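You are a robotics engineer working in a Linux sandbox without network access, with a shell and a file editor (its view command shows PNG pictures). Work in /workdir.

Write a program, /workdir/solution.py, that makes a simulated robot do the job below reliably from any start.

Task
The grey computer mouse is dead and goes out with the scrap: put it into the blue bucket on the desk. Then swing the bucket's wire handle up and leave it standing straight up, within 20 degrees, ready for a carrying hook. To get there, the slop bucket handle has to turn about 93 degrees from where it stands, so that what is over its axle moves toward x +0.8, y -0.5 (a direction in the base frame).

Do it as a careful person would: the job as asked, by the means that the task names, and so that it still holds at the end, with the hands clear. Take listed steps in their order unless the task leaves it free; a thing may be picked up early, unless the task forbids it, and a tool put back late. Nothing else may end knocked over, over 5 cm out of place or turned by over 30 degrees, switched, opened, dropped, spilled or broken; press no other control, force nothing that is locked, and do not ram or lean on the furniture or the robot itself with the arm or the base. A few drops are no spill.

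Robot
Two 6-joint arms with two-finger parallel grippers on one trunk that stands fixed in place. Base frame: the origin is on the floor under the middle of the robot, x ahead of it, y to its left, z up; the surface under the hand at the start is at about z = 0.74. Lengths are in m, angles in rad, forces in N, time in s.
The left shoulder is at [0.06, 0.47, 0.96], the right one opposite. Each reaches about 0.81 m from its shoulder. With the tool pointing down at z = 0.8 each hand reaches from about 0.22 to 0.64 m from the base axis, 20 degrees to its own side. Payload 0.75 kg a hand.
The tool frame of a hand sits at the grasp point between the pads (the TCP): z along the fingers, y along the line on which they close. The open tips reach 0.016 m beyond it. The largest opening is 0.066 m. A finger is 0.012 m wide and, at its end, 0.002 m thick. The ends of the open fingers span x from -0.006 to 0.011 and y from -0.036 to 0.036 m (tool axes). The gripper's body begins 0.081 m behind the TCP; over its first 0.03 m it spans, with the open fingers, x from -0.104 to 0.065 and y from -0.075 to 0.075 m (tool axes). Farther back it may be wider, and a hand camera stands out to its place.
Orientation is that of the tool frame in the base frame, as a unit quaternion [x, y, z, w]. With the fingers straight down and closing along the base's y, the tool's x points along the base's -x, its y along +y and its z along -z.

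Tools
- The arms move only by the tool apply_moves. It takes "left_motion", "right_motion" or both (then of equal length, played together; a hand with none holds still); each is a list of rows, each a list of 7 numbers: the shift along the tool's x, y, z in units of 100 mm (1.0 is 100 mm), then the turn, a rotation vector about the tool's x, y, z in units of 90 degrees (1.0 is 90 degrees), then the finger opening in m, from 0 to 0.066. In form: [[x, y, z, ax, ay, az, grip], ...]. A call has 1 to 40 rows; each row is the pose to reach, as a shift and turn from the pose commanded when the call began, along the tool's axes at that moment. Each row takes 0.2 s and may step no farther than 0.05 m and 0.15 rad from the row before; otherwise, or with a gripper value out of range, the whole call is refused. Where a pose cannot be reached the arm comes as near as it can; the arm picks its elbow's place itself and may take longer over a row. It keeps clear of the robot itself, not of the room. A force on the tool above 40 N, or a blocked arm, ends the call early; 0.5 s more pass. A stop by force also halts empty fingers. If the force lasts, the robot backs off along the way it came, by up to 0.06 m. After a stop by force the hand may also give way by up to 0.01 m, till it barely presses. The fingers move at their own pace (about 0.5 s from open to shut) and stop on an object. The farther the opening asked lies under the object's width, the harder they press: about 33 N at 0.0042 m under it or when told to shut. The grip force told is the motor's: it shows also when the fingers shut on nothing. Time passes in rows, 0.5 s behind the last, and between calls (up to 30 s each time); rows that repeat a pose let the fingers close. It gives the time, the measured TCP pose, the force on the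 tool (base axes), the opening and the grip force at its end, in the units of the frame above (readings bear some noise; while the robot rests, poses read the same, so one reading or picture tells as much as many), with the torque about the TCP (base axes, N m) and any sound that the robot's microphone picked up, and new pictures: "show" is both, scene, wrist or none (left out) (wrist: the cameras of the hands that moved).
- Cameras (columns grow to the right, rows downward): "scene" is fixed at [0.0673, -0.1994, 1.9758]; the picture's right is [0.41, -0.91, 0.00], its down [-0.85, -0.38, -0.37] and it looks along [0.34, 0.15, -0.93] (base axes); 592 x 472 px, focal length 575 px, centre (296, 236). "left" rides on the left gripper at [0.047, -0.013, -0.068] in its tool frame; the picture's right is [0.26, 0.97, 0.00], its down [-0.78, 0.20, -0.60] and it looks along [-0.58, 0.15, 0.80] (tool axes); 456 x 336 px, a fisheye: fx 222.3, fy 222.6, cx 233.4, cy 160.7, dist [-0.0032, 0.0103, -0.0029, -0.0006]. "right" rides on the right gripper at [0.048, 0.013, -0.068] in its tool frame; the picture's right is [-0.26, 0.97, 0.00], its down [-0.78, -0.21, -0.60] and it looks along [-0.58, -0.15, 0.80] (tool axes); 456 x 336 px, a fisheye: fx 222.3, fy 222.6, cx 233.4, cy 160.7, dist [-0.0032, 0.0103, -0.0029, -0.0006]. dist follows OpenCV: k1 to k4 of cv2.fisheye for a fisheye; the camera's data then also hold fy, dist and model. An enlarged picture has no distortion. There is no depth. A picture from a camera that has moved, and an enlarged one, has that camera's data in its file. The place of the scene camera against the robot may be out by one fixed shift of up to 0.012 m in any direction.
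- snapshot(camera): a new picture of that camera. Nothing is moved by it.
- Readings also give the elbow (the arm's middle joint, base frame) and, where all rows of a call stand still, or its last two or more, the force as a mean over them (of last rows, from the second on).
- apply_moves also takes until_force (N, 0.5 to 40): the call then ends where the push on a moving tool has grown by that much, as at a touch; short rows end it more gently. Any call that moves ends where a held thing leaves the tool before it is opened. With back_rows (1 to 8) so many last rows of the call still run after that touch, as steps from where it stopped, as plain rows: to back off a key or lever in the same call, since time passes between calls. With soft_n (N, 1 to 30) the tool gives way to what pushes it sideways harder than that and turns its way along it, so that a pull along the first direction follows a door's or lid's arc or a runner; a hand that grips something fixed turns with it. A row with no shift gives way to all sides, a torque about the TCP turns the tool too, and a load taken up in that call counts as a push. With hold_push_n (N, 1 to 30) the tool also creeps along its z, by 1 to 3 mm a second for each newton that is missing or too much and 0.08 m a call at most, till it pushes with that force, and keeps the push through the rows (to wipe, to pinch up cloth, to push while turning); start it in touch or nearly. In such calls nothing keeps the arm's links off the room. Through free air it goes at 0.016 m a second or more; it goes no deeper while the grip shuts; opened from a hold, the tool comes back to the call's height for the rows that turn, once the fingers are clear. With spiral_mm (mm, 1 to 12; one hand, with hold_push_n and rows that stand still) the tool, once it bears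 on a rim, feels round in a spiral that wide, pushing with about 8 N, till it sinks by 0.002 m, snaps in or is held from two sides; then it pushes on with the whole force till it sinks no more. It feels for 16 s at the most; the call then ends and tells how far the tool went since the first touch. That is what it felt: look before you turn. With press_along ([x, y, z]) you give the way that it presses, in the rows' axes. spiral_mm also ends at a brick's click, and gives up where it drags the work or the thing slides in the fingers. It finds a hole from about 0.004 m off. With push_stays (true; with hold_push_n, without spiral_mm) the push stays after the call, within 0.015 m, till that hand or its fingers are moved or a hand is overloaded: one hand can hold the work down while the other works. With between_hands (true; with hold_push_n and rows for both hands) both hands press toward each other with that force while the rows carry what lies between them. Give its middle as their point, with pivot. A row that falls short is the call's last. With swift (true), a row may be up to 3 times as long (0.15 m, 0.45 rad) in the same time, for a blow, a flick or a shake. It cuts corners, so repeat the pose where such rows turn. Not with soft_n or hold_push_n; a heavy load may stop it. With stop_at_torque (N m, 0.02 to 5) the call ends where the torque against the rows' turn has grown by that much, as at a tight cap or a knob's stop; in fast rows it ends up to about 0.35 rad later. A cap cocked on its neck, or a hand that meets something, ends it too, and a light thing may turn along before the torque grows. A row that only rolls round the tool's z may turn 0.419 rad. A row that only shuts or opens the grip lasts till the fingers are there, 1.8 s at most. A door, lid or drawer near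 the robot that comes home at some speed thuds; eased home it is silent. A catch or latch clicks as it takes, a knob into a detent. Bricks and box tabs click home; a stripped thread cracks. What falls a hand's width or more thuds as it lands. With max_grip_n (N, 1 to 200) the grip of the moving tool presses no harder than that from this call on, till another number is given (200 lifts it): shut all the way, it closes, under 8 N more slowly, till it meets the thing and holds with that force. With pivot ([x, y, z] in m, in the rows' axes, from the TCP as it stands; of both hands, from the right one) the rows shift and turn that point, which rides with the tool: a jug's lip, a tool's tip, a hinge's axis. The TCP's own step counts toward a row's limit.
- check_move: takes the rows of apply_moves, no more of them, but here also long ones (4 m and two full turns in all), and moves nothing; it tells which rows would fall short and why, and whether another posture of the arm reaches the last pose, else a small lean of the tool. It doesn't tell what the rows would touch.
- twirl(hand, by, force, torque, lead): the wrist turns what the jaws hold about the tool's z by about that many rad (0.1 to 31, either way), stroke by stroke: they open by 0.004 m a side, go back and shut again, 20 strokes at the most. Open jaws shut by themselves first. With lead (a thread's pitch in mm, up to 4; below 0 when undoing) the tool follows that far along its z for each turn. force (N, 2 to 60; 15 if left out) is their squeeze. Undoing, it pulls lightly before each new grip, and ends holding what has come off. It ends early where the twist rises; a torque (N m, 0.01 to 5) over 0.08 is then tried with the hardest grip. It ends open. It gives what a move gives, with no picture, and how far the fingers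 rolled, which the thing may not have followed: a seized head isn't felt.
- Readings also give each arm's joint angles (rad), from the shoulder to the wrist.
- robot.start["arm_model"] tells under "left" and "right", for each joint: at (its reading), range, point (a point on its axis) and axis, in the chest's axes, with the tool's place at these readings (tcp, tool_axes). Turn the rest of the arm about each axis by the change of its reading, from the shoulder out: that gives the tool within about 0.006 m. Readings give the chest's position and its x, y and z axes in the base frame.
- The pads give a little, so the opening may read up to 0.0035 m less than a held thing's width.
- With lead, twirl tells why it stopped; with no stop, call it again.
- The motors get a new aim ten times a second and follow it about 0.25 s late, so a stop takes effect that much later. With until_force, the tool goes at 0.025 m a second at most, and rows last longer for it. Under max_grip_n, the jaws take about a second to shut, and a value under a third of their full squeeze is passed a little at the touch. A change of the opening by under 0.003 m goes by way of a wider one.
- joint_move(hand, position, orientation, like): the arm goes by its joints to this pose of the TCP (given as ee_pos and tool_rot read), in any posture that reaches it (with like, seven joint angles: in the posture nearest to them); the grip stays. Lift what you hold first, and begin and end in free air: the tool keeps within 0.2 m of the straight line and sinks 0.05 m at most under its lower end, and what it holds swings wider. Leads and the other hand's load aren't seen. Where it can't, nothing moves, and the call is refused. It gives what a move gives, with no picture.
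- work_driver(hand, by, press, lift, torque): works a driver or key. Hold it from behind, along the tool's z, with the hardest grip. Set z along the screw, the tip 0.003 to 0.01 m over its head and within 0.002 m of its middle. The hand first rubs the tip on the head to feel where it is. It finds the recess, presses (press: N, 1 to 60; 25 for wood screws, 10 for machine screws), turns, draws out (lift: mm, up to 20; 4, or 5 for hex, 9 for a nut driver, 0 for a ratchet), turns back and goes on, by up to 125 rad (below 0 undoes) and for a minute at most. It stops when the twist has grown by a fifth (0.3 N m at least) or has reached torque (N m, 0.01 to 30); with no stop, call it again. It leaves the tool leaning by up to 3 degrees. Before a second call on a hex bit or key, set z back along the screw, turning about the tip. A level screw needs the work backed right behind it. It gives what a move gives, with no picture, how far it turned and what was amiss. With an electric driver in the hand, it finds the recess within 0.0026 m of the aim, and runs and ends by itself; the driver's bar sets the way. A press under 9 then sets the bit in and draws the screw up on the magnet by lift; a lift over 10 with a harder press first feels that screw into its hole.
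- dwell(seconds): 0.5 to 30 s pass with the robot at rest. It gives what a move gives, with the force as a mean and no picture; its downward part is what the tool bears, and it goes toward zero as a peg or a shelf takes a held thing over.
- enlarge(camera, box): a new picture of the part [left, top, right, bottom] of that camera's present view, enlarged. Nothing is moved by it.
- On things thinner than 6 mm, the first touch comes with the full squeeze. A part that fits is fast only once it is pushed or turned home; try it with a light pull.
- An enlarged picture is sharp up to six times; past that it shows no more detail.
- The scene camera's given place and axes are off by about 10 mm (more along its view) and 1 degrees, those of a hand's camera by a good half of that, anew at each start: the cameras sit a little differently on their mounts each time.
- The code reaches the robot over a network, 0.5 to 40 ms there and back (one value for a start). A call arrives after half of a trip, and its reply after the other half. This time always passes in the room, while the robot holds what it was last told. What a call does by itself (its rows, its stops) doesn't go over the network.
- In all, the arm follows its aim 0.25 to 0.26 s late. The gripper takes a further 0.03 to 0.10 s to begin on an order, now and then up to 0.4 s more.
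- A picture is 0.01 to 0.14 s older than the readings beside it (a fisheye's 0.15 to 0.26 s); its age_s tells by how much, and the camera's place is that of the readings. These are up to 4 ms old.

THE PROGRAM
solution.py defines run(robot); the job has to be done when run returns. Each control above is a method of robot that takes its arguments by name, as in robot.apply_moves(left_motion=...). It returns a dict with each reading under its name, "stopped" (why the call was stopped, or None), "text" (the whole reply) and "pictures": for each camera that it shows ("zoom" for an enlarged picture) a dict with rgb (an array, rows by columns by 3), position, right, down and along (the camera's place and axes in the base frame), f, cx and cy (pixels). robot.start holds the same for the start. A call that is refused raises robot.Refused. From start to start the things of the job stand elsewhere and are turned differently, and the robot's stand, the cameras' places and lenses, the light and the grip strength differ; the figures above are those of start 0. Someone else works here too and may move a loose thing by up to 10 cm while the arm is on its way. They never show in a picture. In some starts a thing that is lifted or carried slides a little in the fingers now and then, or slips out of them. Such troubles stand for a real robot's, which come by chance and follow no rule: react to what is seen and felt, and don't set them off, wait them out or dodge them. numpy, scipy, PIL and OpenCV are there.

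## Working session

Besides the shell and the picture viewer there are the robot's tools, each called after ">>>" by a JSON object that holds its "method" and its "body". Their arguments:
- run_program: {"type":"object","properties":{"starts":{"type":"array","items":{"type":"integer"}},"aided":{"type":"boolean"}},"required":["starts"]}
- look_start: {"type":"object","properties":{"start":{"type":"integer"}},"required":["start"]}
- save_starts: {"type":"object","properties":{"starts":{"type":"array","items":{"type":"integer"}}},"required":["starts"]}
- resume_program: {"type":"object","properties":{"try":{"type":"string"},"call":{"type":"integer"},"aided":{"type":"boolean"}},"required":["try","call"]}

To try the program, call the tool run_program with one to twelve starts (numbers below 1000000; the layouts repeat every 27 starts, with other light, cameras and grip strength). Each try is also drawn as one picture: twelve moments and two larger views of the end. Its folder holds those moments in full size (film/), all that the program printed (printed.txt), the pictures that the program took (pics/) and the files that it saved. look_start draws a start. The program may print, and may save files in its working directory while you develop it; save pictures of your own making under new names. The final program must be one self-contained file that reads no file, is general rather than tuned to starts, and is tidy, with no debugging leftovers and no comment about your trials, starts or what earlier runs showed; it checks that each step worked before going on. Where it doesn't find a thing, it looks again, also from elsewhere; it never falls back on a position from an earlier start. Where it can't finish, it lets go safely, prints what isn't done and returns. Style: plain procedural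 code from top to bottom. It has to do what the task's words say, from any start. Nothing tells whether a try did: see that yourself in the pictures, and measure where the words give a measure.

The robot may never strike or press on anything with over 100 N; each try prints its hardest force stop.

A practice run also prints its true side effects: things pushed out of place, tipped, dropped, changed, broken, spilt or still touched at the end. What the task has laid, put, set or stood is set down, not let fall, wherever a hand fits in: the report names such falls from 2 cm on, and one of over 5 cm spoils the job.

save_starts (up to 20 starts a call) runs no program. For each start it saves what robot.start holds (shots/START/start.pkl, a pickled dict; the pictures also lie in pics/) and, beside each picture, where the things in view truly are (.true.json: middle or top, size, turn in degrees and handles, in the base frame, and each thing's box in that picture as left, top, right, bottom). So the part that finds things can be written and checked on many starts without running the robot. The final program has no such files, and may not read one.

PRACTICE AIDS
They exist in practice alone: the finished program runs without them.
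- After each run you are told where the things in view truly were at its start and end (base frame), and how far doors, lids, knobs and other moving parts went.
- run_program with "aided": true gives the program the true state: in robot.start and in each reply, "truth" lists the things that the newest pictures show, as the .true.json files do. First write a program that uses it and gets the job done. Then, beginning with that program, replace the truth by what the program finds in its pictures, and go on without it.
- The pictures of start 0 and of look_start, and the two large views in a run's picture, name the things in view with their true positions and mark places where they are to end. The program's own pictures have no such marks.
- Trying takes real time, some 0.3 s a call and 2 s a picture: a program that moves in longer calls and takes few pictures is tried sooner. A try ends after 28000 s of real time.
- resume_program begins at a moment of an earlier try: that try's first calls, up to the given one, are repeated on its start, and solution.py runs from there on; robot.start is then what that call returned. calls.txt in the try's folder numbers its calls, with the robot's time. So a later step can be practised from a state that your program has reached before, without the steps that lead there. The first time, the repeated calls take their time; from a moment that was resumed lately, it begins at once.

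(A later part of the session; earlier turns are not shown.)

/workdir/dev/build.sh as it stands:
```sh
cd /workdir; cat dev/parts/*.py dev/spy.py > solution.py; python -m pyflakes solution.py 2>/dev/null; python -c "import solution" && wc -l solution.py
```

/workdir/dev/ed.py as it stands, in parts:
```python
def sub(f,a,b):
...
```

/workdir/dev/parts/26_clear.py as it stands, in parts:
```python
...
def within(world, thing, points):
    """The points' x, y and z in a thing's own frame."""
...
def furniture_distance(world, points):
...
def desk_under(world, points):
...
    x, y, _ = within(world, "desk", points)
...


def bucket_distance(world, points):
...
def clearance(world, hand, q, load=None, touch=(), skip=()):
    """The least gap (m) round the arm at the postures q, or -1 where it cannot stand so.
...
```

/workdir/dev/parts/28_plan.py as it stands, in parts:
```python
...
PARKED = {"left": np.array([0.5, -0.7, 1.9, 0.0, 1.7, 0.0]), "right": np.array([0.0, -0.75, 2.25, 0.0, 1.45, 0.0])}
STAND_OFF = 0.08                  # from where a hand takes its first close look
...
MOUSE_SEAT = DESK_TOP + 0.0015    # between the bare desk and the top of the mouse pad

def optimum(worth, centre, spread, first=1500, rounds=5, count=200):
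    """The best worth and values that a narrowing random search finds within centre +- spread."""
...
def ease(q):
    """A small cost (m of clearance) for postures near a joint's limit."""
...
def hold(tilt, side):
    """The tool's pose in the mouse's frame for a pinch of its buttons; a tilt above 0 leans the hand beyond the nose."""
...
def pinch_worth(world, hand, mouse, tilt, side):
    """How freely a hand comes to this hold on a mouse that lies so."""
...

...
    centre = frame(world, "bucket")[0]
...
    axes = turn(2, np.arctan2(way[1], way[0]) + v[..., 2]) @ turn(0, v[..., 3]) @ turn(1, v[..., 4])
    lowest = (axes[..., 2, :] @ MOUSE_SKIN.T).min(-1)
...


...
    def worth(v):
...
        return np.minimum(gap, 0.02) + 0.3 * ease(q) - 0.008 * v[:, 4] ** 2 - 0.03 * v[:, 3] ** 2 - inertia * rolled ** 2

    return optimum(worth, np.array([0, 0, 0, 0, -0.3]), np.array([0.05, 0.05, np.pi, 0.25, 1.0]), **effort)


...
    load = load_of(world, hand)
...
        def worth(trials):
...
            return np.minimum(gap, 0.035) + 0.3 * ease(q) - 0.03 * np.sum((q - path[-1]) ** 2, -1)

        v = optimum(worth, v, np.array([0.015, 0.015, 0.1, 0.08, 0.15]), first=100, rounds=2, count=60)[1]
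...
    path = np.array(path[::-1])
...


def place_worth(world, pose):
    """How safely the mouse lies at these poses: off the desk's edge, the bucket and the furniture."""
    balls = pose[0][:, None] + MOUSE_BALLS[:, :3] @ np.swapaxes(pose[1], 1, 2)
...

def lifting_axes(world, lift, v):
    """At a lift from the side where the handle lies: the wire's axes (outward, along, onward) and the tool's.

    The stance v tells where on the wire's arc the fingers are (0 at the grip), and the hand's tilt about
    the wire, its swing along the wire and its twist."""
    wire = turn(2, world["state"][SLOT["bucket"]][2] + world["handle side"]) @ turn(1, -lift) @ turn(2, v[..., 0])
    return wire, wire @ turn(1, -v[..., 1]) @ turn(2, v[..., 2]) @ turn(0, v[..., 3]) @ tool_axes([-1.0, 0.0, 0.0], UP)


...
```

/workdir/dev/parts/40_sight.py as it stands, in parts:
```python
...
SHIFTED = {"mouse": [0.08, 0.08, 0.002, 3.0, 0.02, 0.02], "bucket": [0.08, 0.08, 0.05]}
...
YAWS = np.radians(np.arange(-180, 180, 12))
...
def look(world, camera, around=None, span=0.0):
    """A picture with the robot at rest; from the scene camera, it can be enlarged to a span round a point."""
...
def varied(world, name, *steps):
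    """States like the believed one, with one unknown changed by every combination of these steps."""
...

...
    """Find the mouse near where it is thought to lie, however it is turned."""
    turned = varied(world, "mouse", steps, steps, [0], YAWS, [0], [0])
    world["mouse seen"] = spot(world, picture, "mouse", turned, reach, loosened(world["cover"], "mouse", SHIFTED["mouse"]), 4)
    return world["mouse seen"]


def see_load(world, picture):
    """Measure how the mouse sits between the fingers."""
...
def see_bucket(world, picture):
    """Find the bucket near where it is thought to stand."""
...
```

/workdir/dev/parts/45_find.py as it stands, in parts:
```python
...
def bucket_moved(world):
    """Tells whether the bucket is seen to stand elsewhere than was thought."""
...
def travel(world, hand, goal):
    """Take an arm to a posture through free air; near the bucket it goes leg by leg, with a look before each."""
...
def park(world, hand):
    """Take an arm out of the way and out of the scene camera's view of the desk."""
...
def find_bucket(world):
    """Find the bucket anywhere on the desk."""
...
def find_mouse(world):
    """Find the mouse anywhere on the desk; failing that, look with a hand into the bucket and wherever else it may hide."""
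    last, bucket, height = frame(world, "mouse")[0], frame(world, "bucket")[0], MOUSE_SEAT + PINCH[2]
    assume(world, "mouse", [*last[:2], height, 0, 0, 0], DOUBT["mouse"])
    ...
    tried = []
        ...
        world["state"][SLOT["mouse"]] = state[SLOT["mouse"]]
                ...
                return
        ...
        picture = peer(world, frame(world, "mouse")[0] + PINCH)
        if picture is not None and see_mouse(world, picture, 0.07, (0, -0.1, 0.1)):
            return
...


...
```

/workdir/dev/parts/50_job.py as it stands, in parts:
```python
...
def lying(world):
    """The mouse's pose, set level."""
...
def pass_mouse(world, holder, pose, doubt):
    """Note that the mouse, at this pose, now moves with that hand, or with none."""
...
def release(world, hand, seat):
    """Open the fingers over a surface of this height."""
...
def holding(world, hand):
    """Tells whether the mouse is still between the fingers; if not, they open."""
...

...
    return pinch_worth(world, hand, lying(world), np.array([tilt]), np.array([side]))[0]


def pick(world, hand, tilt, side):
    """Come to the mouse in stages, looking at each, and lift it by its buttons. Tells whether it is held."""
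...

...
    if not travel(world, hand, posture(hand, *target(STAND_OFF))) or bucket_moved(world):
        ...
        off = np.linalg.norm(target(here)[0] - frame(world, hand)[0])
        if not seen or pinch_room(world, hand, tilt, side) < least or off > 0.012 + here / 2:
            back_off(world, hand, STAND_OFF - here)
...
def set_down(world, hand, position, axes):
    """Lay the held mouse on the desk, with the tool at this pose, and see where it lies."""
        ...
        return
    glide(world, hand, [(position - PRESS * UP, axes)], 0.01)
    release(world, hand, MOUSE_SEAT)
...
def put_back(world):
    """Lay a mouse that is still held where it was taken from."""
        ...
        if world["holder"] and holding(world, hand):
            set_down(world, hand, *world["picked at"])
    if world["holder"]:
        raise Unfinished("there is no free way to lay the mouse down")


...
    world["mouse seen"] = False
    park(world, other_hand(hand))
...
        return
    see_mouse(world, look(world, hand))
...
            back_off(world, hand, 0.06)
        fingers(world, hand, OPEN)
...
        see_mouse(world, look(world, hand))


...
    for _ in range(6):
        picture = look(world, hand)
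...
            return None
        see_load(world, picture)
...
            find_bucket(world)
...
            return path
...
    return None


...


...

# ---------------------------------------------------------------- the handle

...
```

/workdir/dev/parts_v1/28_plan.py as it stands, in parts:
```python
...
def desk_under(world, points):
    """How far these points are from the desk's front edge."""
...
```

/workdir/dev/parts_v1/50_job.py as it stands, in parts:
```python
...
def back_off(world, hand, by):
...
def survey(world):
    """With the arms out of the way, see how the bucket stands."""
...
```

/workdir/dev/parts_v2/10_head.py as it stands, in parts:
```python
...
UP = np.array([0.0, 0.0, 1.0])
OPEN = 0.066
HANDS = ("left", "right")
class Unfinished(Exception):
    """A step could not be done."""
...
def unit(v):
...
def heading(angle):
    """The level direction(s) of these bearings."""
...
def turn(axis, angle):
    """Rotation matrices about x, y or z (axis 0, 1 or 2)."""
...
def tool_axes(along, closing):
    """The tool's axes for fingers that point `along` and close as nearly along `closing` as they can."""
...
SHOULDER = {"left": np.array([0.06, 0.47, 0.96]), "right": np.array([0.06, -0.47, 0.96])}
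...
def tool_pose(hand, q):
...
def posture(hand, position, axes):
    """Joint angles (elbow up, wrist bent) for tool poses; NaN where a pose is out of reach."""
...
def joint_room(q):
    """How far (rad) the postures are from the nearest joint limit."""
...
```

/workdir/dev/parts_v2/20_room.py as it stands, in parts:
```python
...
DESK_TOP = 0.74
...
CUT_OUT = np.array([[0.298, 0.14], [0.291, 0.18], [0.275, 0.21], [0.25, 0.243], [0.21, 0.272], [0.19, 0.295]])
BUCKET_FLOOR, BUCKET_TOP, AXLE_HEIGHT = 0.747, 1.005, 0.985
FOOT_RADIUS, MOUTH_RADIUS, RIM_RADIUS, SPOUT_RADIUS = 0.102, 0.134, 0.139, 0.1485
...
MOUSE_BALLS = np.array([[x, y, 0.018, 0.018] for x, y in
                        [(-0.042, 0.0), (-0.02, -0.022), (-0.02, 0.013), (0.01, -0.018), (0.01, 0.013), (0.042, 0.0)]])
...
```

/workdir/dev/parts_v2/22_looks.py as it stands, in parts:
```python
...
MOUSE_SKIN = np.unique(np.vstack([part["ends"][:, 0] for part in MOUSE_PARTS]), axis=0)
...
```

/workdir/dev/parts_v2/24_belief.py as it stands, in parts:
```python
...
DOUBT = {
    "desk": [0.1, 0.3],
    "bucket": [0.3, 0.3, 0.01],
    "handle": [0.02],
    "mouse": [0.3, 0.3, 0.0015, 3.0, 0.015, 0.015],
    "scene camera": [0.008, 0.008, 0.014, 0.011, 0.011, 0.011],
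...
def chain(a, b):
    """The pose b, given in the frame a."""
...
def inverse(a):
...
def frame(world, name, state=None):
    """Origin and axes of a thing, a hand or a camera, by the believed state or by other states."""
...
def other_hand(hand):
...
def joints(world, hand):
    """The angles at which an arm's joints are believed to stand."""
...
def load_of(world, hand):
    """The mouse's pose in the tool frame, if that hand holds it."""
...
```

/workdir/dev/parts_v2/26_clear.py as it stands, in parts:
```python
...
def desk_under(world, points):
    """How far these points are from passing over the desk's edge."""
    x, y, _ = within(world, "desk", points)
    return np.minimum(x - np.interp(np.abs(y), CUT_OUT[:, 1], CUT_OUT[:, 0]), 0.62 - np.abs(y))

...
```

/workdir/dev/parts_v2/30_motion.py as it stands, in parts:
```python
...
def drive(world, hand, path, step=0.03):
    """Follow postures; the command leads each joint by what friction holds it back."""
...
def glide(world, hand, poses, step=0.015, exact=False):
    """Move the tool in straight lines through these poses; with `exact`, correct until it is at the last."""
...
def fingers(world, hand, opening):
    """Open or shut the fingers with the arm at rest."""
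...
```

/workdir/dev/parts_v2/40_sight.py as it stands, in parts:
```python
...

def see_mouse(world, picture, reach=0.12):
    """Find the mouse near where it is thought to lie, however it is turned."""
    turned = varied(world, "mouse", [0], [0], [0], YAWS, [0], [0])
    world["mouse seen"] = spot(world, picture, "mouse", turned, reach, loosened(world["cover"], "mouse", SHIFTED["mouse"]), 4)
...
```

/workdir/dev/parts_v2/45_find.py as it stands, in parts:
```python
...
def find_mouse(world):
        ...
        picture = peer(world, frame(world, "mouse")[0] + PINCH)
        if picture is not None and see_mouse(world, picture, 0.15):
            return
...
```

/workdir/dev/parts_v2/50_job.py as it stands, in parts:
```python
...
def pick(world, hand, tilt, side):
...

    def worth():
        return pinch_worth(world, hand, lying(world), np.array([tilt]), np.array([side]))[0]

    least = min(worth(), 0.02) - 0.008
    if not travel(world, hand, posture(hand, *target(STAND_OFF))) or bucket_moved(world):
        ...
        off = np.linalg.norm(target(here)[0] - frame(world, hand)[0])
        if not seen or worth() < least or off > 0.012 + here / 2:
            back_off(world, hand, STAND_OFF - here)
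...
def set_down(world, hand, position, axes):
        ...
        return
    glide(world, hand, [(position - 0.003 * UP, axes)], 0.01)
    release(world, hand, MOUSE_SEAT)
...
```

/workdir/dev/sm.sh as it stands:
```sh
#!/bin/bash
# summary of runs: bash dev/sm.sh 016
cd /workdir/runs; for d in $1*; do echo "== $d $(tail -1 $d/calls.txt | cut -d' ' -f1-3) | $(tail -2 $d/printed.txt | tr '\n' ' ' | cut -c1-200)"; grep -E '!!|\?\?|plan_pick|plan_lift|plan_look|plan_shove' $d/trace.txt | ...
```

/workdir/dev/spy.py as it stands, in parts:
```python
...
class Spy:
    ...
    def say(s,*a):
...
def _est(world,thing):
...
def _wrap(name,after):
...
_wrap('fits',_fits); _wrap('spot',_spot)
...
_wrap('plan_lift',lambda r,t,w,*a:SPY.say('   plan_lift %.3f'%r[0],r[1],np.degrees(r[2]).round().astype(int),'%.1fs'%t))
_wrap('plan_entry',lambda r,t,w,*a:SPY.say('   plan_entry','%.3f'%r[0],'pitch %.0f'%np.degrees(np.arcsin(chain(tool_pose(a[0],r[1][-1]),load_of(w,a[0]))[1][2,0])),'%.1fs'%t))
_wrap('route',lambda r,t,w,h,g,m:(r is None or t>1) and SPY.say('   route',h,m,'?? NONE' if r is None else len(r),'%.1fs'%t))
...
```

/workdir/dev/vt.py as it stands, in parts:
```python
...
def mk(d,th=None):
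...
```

View /workdir/dev/m1.png

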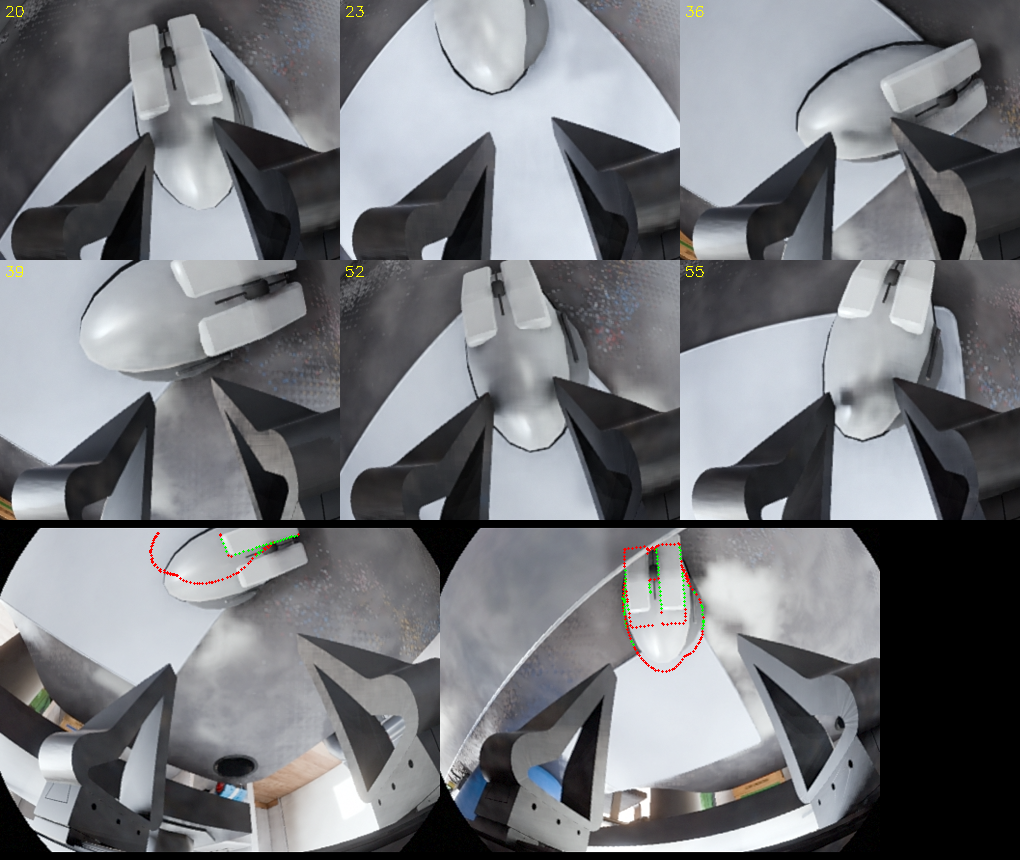

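```bash
cd /workdir; cat > /tmp/e.py <<'EOF'
exec(open('dev/ed.py').read())
sub('26','''    """How far these points are from passing over the desk's edge."""''','''    """How far these points are from leaving the open part of the desk."""''')
sub('26','''    return np.minimum(x - np.interp(np.abs(y), CUT_OUT[:, 1], CUT_OUT[:, 0]), 0.62 - np.abs(y))''','''    return np.min([x - np.interp(np.abs(y), CUT_OUT[:, 1], CUT_OUT[:, 0]), 0.66 - x, 0.62 - np.abs(y)], 0)''')
s=open('dev/parts/28_plan.py').read()
a,b=s.index('def bucket_postures('),s.index('def lifting_axes(')
s=s[:a]+'''def bucket_postures(world, hand, load, v, height):
    """Postures that hold the mouse at a height over the bucket's floor; v is its shift, yaw, roll and pitch."""
    centre = frame(world, "bucket")[0]
    way = SHOULDER[hand] - centre
    axes = turn(2, np.arctan2(way[1], way[0]) + v[..., 2]) @ turn(0, v[..., 3]) @ turn(1, v[..., 4])
    lowest = (axes[..., 2, :] @ MOUSE_SKIN.T).min(-1)
    origin = centre + np.stack([v[..., 0], v[..., 1], BUCKET_FLOOR + height - lowest], -1)
    return posture(hand, *chain((origin, axes), inverse(load)))


def floor_pose(world, hand, load, height, inertia, **effort):
    """How well, and how, a held mouse can be brought so low in the bucket: clear of the wall and as flat as may be."""
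    def worth(v):
        q = bucket_postures(world, hand, load, v, height)
        gap = clearance(world, hand, q, load, touch=["desk"], skip=["other arm"])
        rolled = q[:, 5] - joints(world, hand)[5]
        return np.minimum(gap, 0.02) + 0.3 * ease(q) - 0.008 * v[:, 4] ** 2 - 0.03 * v[:, 3] ** 2 - inertia * rolled ** 2

    return optimum(worth, np.array([0, 0, 0, 0, -0.3]), np.array([0.05, 0.05, np.pi, 0.25, 1.0]), **effort)


def plan_entry(world, hand, bottom):
    """The least gap on the way, and the postures that take the mouse, held as it is, from above the rim down to a height."""
    load = load_of(world, hand)
    v = floor_pose(world, hand, load, bottom, 0.001, first=6000, rounds=7)[1]
    path = [bucket_postures(world, hand, load, v, bottom)]
    for height in np.linspace(bottom, BUCKET_TOP - BUCKET_FLOOR + 0.04, 16)[1:]:
        def worth(trials):
            q = bucket_postures(world, hand, load, trials, height)
            gap = clearance(world, hand, np.array([q, (q + path[-1]) / 2]), load, touch=["desk"]).min(0)
            return np.minimum(gap, 0.035) + 0.3 * ease(q) - 0.03 * np.sum((q - path[-1]) ** 2, -1)

        v = optimum(worth, v, np.array([0.015, 0.015, 0.1, 0.08, 0.15]), first=100, rounds=2, count=60)[1]
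        path.append(bucket_postures(world, hand, load, v, height))
    path = np.array(path[::-1])
    return clearance(world, hand, path, load, touch=["desk"]).min(), path


def place_worth(world, pose):
    """How safely the mouse lies at these poses: off the desk's edge, the bucket and the furniture."""
    balls = pose[0][:, None] + MOUSE_BALLS[:, :3] @ np.swapaxes(pose[1], 1, 2)
    gaps = [0.6 * desk_under(world, balls), bucket_distance(world, balls) - 0.02, furniture_distance(world, balls) - 0.02]
    return np.minimum(np.min(gaps, (0, 2)), 0.035)


def plan_pick(world):
    """Hand, tilt and side for the next pick, and where to set the mouse down; no place if it can go into the bucket.

    Only the nearer arm reaches the bucket's floor, and best with the mouse's nose toward it."""
    mouse, tilts = frame(world, "mouse"), np.radians([-45, -25, 0, 25, 45])
    near = min(HANDS, key=lambda hand: np.linalg.norm(frame(world, "bucket")[0] - SHOULDER[hand]))
    into = {side: [floor_pose(world, near, inverse(hold(tilt, side)), -PRESS, 0.0, rounds=4, count=100)[0] for tilt in tilts]
            for side in (-1, 1)}

    def last_worth(pose, tilt, side):
        entry = np.where(side > 0, np.interp(tilt, tilts, into[1]) - 0.002, np.interp(tilt, tilts, into[-1]))
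        worths = np.array([pinch_worth(world, near, pose, tilt, side) - 0.004 * tilt ** 2, 0.015 + np.maximum(entry, -0.06)])
        return 0.8 * worths.min(0) + 0.2 * worths.mean(0)

    def place(v):
        return v[..., 2:4] @ np.eye(2, 3) + MOUSE_SEAT * UP, turn(2, v[..., 4] * np.sign(SHOULDER[near][1]))

    direct, v = optimum(lambda v: last_worth(mouse, v[:, 0], v[:, 1]), np.zeros(2), np.array([0.85, 1]), first=200, rounds=1)
    plans = [(direct + 0.01, near, *v, None)]
    for hand in HANDS if direct < ROOMY else ():
        def worth(v, blend=0.3):
            first = pinch_worth(world, hand, mouse, v[:, 0], v[:, 1]) - 0.004 * v[:, 0] ** 2
            pose = place(np.where(first[:, None] > -ROOMY, v, np.nan))
            worths = np.array([first, pinch_worth(world, hand, pose, v[:, 0], v[:, 1]), place_worth(world, pose),
                               last_worth(pose, v[:, 5], -1)])
            return (1 - blend) * worths.min(0) + blend * worths.mean(0)

        v = optimum(worth, np.array([0, 0, 0.38, 0.0, 2.2, 0.45]), np.array([0.85, 1, 0.14, 0.3, 0.8, 0.4]), first=8000, rounds=7)[1]
        plans.append((np.nan_to_num(worth(v[None], 0.0)[0], nan=-9.0), hand, v[0], v[1], place(v)))
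    return max(plans, key=lambda plan: plan[0])[1:]


def shove_path(mouse, v):
    """Where a shove leaves the mouse, and the tool's poses for it.

    v tells at which bearing round the mouse the fingertips push, how far, and the hand's lean and side."""
    touch = heading(v[..., 0]) * [0.05, 0.028, 0]
    way = -unit(heading(v[..., 0]) * [0.028, 0.05, 0])
    length, lean = v[..., 1:2], v[..., 2:3]
    axes = tool_axes(-np.cos(lean) * UP - np.sin(lean) * way, np.where(v[..., 3:4] > 0, 1, -1) * np.cross(UP, way))
    pushing = touch - 0.015 * np.maximum(lean, 0) * way + 0.018 * UP - 0.015 * axes[..., 2]
    beside = pushing - 0.012 * way
    above = beside + 0.02 * UP - 0.06 * axes[..., 2]
    angle = length[..., 0] * np.cross(touch, way)[..., 2] / 0.035 ** 2    # pushed off its middle, the mouse turns
    half, whole = (chain(mouse, ((turn(2, t * angle / 2) @ (t * length * way)[..., None])[..., 0], turn(2, t * angle))) for t in (0.5, 1))
    steps = (mouse, above), (mouse, beside), (half, pushing), (whole, pushing), (whole, beside), (whole, above)
    return whole, [chain(pose, (point, axes)) for pose, point in steps]


def plan_shove(world):
    """By which hand and how the mouse is best pushed to where it is easier to take; None if no hand gets at it."""
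    plans = []
    for hand in HANDS:
        def worth(v):
            moved, poses = shove_path(frame(world, "mouse"), v)
            q = np.array([posture(hand, *pose) for pose in poses])
            q[:, (joint_room(q).min(0) < 0.1) | (np.abs(np.diff(q, axis=0)).max((0, 2)) > 1)] = np.nan
            gap = clearance(world, hand, q, touch=["desk"], skip=["mouse", "other arm"]).min(0)
            after = np.maximum(pinch_worth(world, hand, moved, v[:, 4], -1), -0.02) + place_worth(world, moved)
            return np.where(gap > 0.005, 2 * np.minimum(gap, 0.02) + after - 0.1 * v[:, 1] - 0.005 * v[:, 2], gap - 2)

        best, v = optimum(worth, np.array([0, 0.065, 0, 0, 0]), np.array([np.pi, 0.04, 0.8, 1, 0.85]), first=4000)
        plans.append((best, hand, v))
    best, hand, v = max(plans, key=lambda plan: plan[0])
    return (hand, v) if best > -1 else None


'''+s[b:]
s=s.replace('''MOUSE_SEAT = DESK_TOP''','''ROOMY = 0.004                     # the least worth at which a plan is not cramped
PRESS = 0.005                     # how far below a surface a load is aimed, so that it surely rests on it
MOUSE_SEAT = DESK_TOP''')
open('dev/parts/28_plan.py','w').write(s)

s=open('dev/parts/50_job.py').read()
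a,b=s.index('def climb('),s.index('# ---------------------------------------------------------------- the handle')
s=s[:a]+'''def shove(world, hand, v):
    """Push the mouse out of a tight spot with the fingertips."""
    above = shove_path(lying(world), v)[1][0]
    world["mouse seen"] = False
    park(world, other_hand(hand))
    if not travel(world, hand, posture(hand, *above)) or bucket_moved(world):
        return
    see_mouse(world, look(world, hand))
    moved, poses = shove_path(lying(world), v)
    if np.linalg.norm(poses[0][0] - above[0]) < 0.035:
        fingers(world, hand, 0.03)
        if not glide(world, hand, poses, 0.012):
            back_off(world, hand, 0.06)
        fingers(world, hand, OPEN)
        pass_mouse(world, None, moved, SHIFTED["mouse"])
        see_mouse(world, look(world, hand))


def over_bucket(world, hand):
    """Carry the held mouse over the rim. Gives the postures that lead from there to the floor, or None."""
    for _ in range(6):
        picture = look(world, hand)
        if not holding(world, hand):
            return None
        see_load(world, picture)
        if frame(world, hand)[0][2] > BUCKET_TOP and not see_bucket(world, picture):
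            find_bucket(world)
        entries = (plan_entry(world, hand, bottom) for bottom in (-PRESS, 0.01, 0.025))
        path = next((path for gap, path in entries if gap > -0.015), None)
        if path is None or np.linalg.norm(tool_pose(hand, path[0])[0] - frame(world, hand)[0]) < 0.03:
            return path
        travel(world, hand, path[0])
    return None


def climb(world, hand, path, step):
    """Take a hand back up to the beginning of the path by which it went down."""
    above = np.sum(tool_pose(hand, path[1:])[0][:, 2] > frame(world, hand)[0][2] + 0.005)
    drive(world, hand, path[above::-1], step)


def lay_in_bucket(world, hand):
    """Lay the held mouse on the bucket's floor and see that it lies there."""
    path = over_bucket(world, hand)
    if path is None:
        return
    if drive(world, hand, path[:-2], 0.025):
        drive(world, hand, path[-2:], 0.01)
    if holding(world, hand) and frame(world, hand)[0][2] < tool_pose(hand, path[-1])[0][2] + 0.03:
        release(world, hand, BUCKET_FLOOR)
        climb(world, hand, path[-6:], 0.015)
        see_mouse(world, look(world, hand), 0.05)
    climb(world, hand, path, 0.025)


def in_bucket(world):
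    return np.hypot(*within(world, "bucket", frame(world, "mouse")[0])[:2]) < FOOT_RADIUS - 0.015


def move_mouse(world):
    """Take the mouse one step on: out of a tight spot, into the reach of the arm at the bucket, or into the bucket."""
    hand, tilt, side, place = plan_pick(world)
    room = pinch_room(world, hand, tilt, side)
    push = plan_shove(world) if room < ROOMY else None
    if push:
        return shove(world, *push)
    if room < -0.015:
        raise Unfinished("the mouse lies where no hand can take it")
    park(world, other_hand(hand))
    if pick(world, hand, tilt, side):
        if place:
            set_down(world, hand, *chain(place, hold(tilt, side)))
        else:
            lay_in_bucket(world, hand)
    put_back(world)


def scrap_mouse(world):
    for _ in range(16):
        if not world["mouse seen"]:
            survey(world)
            find_mouse(world)
        if in_bucket(world):
            return
        move_mouse(world)
    raise Unfinished("the mouse would not go into the bucket")


'''+s[b:]
s=s.replace('''    def worth():
        return pinch_worth(world, hand, lying(world), np.array([tilt]), np.array([side]))[0]

    least = min(worth(), 0.02) - 0.008''','''    least = min(pinch_room(world, hand, tilt, side), 0.02) - 0.008''').replace('worth() < least','pinch_room(world, hand, tilt, side) < least')
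s=s.replace('''def pick(world''','''def pinch_room(world, hand, tilt, side):
    return pinch_worth(world, hand, lying(world), np.array([tilt]), np.array([side]))[0]


def pick(world''')
s=s.replace('''            set_down(world, hand, *world["picked at"])
''','''            set_down(world, hand, *world["picked at"])
    if world["holder"]:
        raise Unfinished("there is no free way to lay the mouse down")
''').replace('position - 0.003 * UP','position - PRESS * UP')
open('dev/parts/50_job.py','w').write(s)
sub('40','''def see_mouse(world, picture, reach=0.12):''','''def see_mouse(world, picture, reach=0.12, steps=(0,)):''')
sub('40','''varied(world, "mouse", [0], [0], [0], YAWS, [0], [0])''','''varied(world, "mouse", steps, steps, [0], YAWS, [0], [0])''')
sub('45','see_mouse(world, picture, 0.15)','see_mouse(world, picture, 0.07, (0, -0.1, 0.1))')
import re
s=open('dev/spy.py').read()
s=re.sub(r"_wrap\('plan_pick'.*\n","""_wrap('plan_pick',lambda r,t,w:SPY.say('   plan_pick',r[0],'tilt %d side %.1f room %.3f'%(np.degrees(r[1]),r[2],pinch_room(w,*r[:3])),r[3] and r[3][0][:2],'from',_est(w,'mouse')[[0,1,3]]))
_wrap('plan_shove',lambda r,t,w:SPY.say('   plan_shove',r))
""",s)
s=s.replace("tool_pose('left',r[1][-1]),load_of(w,'left')","tool_pose(a[0],r[1][-1]),load_of(w,a[0])")
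open('dev/spy.py','w').write(s)
EOF
python3 /tmp/e.py; sed -i 's/plan_drag/plan_shove/' dev/sm.sh; bash dev/build.sh; cat > dev/t6.py <<'EOF'
# offline: displaced mouse -> pick or shove plans
exec(open('dev/vt.py').read())
np.set_printoptions(precision=2)
rng=np.random.default_rng(int(sys.argv[1])); n=0; easy=0
while n<int(sys.argv[2]):
    s=rng.integers(27); d,th=load(s); w=mk(d,th)
    for h in HANDS: w[h]['read']=PARKED[h]
    o,a=frame(w,'mouse'); kind=n%3
    if kind: o,a=np.array([.38,min(frame(w,'bucket')[0][1]-.24,-.04),.741]),turn(2,2.4)
    o=o+heading(rng.uniform(0,7))*rng.uniform(.04,.1); a=turn(2,rng.uniform(-1,1)*(3.2 if kind==2 else .3))@a
    balls=o+MOUSE_BALLS[:,:3]@a.T
    if bucket_distance(w,balls).min()<.02 or desk_under(w,o)<.015: continue
    n+=1; pass_mouse(w,None,(o,a),DOUBT['mouse']); out=[]
    for k in range(4):
        hand,tilt,side,place=plan_pick(w); room=pinch_room(w,hand,tilt,side)
        if room>=ROOMY: out.append('pick %s %.3f'%(hand[0],room)); break
        p=plan_shove(w)
        if p is None: out.append('STUCK %.3f'%room); break
        out.append('shove %s %s'%(p[0][0],p[1][:3])); pass_mouse(w,None,shove_path(lying(w),p[1])[0],DOUBT['mouse'])
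    if k or 'STUCK' in out[0]: print(s,kind,o[:2],int(np.degrees(np.arctan2(a[1,0],a[0,0]))),*out,flush=True)
    else: easy+=1
print('easy',easy,'of',n)
EOF
export OMP_NUM_THREADS=1 OPENBLAS_NUM_THREADS=1; python3 dev/t6.py 1 45 > /tmp/o1 2>&1 & python3 dev/t6.py 2 45 > /tmp/o2 2>&1; wait; cat /tmp/o1 /tmp/o2
```

```text
1657 solution.py
6 0 [ 0.61 -0.37] -37 shove r [-2.61  0.03 -0.8 ] STUCK nan
23 0 [ 0.59 -0.33] -39 shove r [-2.5   0.03 -0.78] STUCK nan
15 1 [ 0.33 -0.16] 145 shove r [-0.82  0.03 -0.44] pick r 0.034
easy 42 of 45
1 0 [ 0.58 -0.34] -22 shove r [-2.06  0.03 -0.8 ] shove r [-2.48  0.03 -0.78] STUCK nan
15 0 [ 0.57 -0.3 ] -34 shove r [-2.57  0.03 -0.8 ] shove r [-2.19  0.03 -0.78] shove r [-1.69  0.03 -0.8 ] STUCK nan
21 0 [ 0.59 -0.4 ] -38 shove r [-2.06  0.03 -0.78] STUCK nan
21 0 [ 0.6  -0.32] -23 shove r [-2.74  0.03 -0.8 ] STUCK nan
13 0 [ 0.63 -0.4 ] -22 STUCK nan
14 2 [0.45 0.03] -59 shove r [1.08 0.03 0.53] pick r 0.034
easy 39 of 45
```

```bash
cd /workdir && wc -l dev/parts/*.py dev/spy.py && cat dev/parts/10_head.py dev/parts/20_room.py
```

```text
  117 dev/parts/10_head.py
   60 dev/parts/20_room.py
  125 dev/parts/22_looks.py
  266 dev/parts/24_belief.py
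  137 dev/parts/26_clear.py
  243 dev/parts/28_plan.py
  130 dev/parts/30_motion.py
  116 dev/parts/40_sight.py
  104 dev/parts/45_find.py
  292 dev/parts/50_job.py
   67 dev/spy.py
 1657 total
from itertools import product

import cv2
import numpy as np
from scipy.spatial import ConvexHull
from scipy.spatial.transform import Rotation

UP = np.array([0.0, 0.0, 1.0])
OPEN = 0.066
HANDS = ("left", "right")


class Unfinished(Exception):
    """A step could not be done."""


# ---------------------------------------------------------------- geometry

def unit(v):
    v = np.asarray(v, float)
    return v / (np.linalg.norm(v, axis=-1, keepdims=True) + 1e-12)


def wrap(angle):
    return (angle + np.pi) % (2 * np.pi) - np.pi


def heading(angle):
    """The level direction(s) of these bearings."""
    return np.stack([np.cos(angle), np.sin(angle), np.zeros_like(angle, float)], -1)


def turn(axis, angle):
    """Rotation matrices about x, y or z (axis 0, 1 or 2)."""
    i, j = (axis + 1) % 3, (axis + 2) % 3
    m = np.zeros(np.shape(angle) + (3, 3))
    m[..., axis, axis] = 1
    m[..., i, i] = m[..., j, j] = np.cos(angle)
    m[..., j, i] = np.sin(angle)
    m[..., i, j] = -m[..., j, i]
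    return m


def spin(vector):
    return Rotation.from_rotvec(vector).as_matrix()


def rotvec(matrix):
    return Rotation.from_matrix(matrix).as_rotvec()


def tool_axes(along, closing):
    """The tool's axes for fingers that point `along` and close as nearly along `closing` as they can."""
    z = unit(along)
    y = unit(closing - z * np.sum(z * closing, -1, keepdims=True))
    return np.stack([np.cross(y, z), y, np.broadcast_to(z, y.shape)], -1)


# ---------------------------------------------------------------- kinematics

SHOULDER = {"left": np.array([0.06, 0.47, 0.96]), "right": np.array([0.06, -0.47, 0.96])}
JOINT_SIGN = {"left": np.array([-1, 1, 1, -1, 1, -1]), "right": np.ones(6)}
JOINT_LOW = np.array([-3.054, -1.815, 0.3, -3.054, 0.1, -3.054])    # elbow and wrist are kept from stretching straight
JOINT_HIGH = np.array([3.054, 1.221, 3.106, 3.054, 2.199, 3.054])
FRICTION = np.array([0.003, 0.003, 0.006, 0.004, 0.004, 0.005])    # how far each moving joint trails its command
UPPER_ARM = np.array([0.05955, 0.0, 0.3])
FOREARM = 0.3
HAND = 0.19974
TOOL_IN_WRIST = turn(1, np.pi / 2)


def links(hand, q):
    """Origin and axes of upper arm, forearm, lower forearm, wrist and tool at the postures q."""
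    upper = turn(2, q[..., 0]) @ turn(1, q[..., 1])
    fore = upper @ turn(1, q[..., 2] - np.pi / 2)
    lower = fore @ turn(0, q[..., 3])
    wrist = lower @ turn(1, q[..., 4])
    tool = wrist @ turn(0, q[..., 5]) @ TOOL_IN_WRIST
    elbow = SHOULDER[hand] + upper @ UPPER_ARM
    centre = elbow + fore[..., 0] * FOREARM
    return [(np.broadcast_to(SHOULDER[hand], elbow.shape), upper), (elbow, fore), (centre, lower),
            (centre, wrist), (centre + tool[..., 2] * HAND, tool)]


def tool_pose(hand, q):
    return links(hand, q)[-1]


def posture(hand, position, axes):
    """Joint angles (elbow up, wrist bent) for tool poses; NaN where a pose is out of reach."""
    w = position - axes[..., 2] * HAND - SHOULDER[hand]
    a, d = np.linalg.norm(UPPER_ARM), np.linalg.norm(w, axis=-1)
    rise = np.arctan2(w[..., 2], np.hypot(w[..., 0], w[..., 1]))
    at_shoulder = np.arccos(np.clip((a * a + d * d - FOREARM ** 2) / (2 * a * d), -1, 1))
    dip = np.arccos(np.clip((FOREARM ** 2 + d * d - a * a) / (2 * FOREARM * d), -1, 1)) - rise
    waist = np.arctan2(w[..., 1], w[..., 0])
    shoulder = np.arctan2(UPPER_ARM[2], UPPER_ARM[0]) - rise - at_shoulder
    m = np.swapaxes(turn(2, waist) @ turn(1, dip), -1, -2) @ axes @ TOOL_IN_WRIST.T
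    q = np.stack([waist, shoulder, dip - shoulder + np.pi / 2, np.arctan2(m[..., 1, 0], -m[..., 2, 0]),
                  np.arccos(np.clip(m[..., 0, 0], -1, 1)), np.arctan2(m[..., 0, 1], m[..., 0, 2])], -1)
    return np.where((d < a + FOREARM)[..., None], q, np.nan)


def joint_room(q):
    """How far (rad) the postures are from the nearest joint limit."""
    return np.nan_to_num(np.minimum(q - JOINT_LOW, JOINT_HIGH - q).min(-1), nan=-1.0)


def straight(hand, q, position, axes):
    """Postures that take the tool from posture q along a straight line to a pose."""
    p0, r0 = tool_pose(hand, q)
    twist = rotvec(axes @ r0.T)
    n = int(max(np.linalg.norm(position - p0) / 0.01, np.linalg.norm(twist) / 0.05)) + 1
    t = np.arange(1, n + 1)[:, None] / n
    return posture(hand, p0 + t * (position - p0), spin(t * twist) @ r0)


# ---------------------------------------------------------------- shapes of the room and the robot

DESK_TOP = 0.74
BEAM_FRONT, BEAM_TOP = 0.19, 0.835    # the beam that the arms stand on
# Furniture, measured from the desk's own origin, which is found in the scene picture: x, y and z ranges.
FURNITURE = np.array([
    [[0.597, 1.2], [-0.75, 0.75], [0.815, 0.842]],   # monitor riser
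    [[0.66, 1.2], [-0.7, 0.11], [0.0, 0.87]],        # monitor foot
    [[0.65, 0.8], [0.4, 0.56], [0.0, 0.95]],         # mug
    [[0.57, 1.2], [-0.75, 0.75], [1.3, 2.0]],        # overhead shelf
    [[0.5, 0.7], [-0.65, -0.35], [1.42, 1.48]],      # scanner flap
    [[0.345, 0.56], [0.385, 0.635], [0.0, 0.85]],    # computer
    [[0.19, 0.31], [0.385, 0.435], [0.0, 0.78]],     # card rack
    [[0.36, 1.0], [0.68, 1.0], [0.0, 1.05]],         # side frames
    [[0.36, 1.0], [-1.2, -0.68], [0.0, 1.05]],
    [[0.53, 1.0], [0.68, 1.0], [0.0, 2.0]],
    [[0.53, 1.0], [-1.0, -0.68], [0.0, 2.0]],
    [[0.47, 0.57], [-0.77, -0.6], [1.02, 1.23]],     # headphones
    [[0.335, 0.43], [-0.75, -0.64], [1.29, 1.37]],   # microphone
    [[0.36, 0.6], [-0.95, -0.72], [1.28, 1.7]],      # its mount and boom
])
SHELF_FRONT, SHELF_TOP = 0.6, 1.34
MONITOR_CENTRE, MONITOR_RADIUS, MONITOR_HALF = np.array([0.064, -0.232]), 0.72, 0.48
CUT_OUT = np.array([[0.298, 0.14], [0.291, 0.18], [0.275, 0.21], [0.25, 0.243], [0.21, 0.272], [0.19, 0.295]])

BUCKET_FLOOR, BUCKET_TOP, AXLE_HEIGHT = 0.747, 1.005, 0.985
FOOT_RADIUS, MOUTH_RADIUS, RIM_RADIUS, SPOUT_RADIUS = 0.102, 0.134, 0.139, 0.1485
WIRE_RADIUS, WIRE_THICK, GRIP_HALF, GRIP_THICK = 0.146, 0.002, 0.044, 0.0095
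LYING, STANDING = np.radians([-3, 183]), np.radians([82, 86, 90, 94, 98])    # the lifts at which the handle can rest

PINCH = np.array([0.041, 0.0, 0.022])     # where the pads meet the mouse's button block, in the mouse's axes
PAD = 0.003                               # how far beyond the TCP the pads take it
MOUSE_BALLS = np.array([[x, y, 0.018, 0.018] for x, y in
                        [(-0.042, 0.0), (-0.02, -0.022), (-0.02, 0.013), (0.01, -0.018), (0.01, 0.013), (0.042, 0.0)]])
LINK_BALLS = [
    np.array([[0, 0, z, 0.04] for z in (0.12, 0.18, 0.24, 0.3)] + [[0.06, 0, 0.3, 0.045]]),
    np.array([[0.04, 0, 0, 0.034], [0.075, 0, 0, 0.03]] + [[x, 0, 0, 0.021] for x in (0.1, 0.125, 0.15, 0.175)]),
    np.array([[x, y, 0, 0.026] for x in (-0.095, -0.07, -0.045) for y in (-0.01, 0.01)]),
    np.array([[x, 0, 0, 0.034] for x in (-0.005, 0.025, 0.055)]),
    np.array([[0, 0, -0.12, 0.03], [-0.045, 0, -0.12, 0.018]]
             + [[0, y, -0.093, 0.022] for y in (-0.06, -0.03, 0, 0.03, 0.06)]
             + [[x, y, z, r] for x, z, r in ((0.053, -0.077, 0.015), (-0.09, -0.103, 0.021), (-0.07, -0.112, 0.021))
                for y in (-0.01, 0.01)]),
]
FINGER_BALLS = np.array([[-0.002, 0.009, -0.028, 0.013], [-0.015, 0.012, -0.055, 0.017], [0.006, 0.012, -0.055, 0.017],
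                         [0.002, 0.002, 0.011, 0.005], [0.0, 0.005, -0.006, 0.009]])
LINK_ENDS = np.cumsum([len(balls) for balls in LINK_BALLS])


def arm_balls(hand, q, opening=OPEN, load=None):
    """Centres and radii of balls that fill the arm, its fingers and a held mouse at the postures q."""
    finger = FINGER_BALLS + [0, opening / 2, 0, 0]
    on_tool = [LINK_BALLS[4], finger, finger * [1, -1, 1, 1]]
    if load is not None:
        on_tool.append(np.column_stack([load[0] + MOUSE_BALLS[:, :3] @ load[1].T, MOUSE_BALLS[:, 3]]))
    balls = LINK_BALLS[:4] + [np.vstack(on_tool)]
    centres = [p[..., None, :] + b[:, :3] @ np.swapaxes(r, -1, -2) for (p, r), b in zip(links(hand, q), balls)]
    return np.concatenate(centres, -2), np.concatenate(balls)[:, 3]
```

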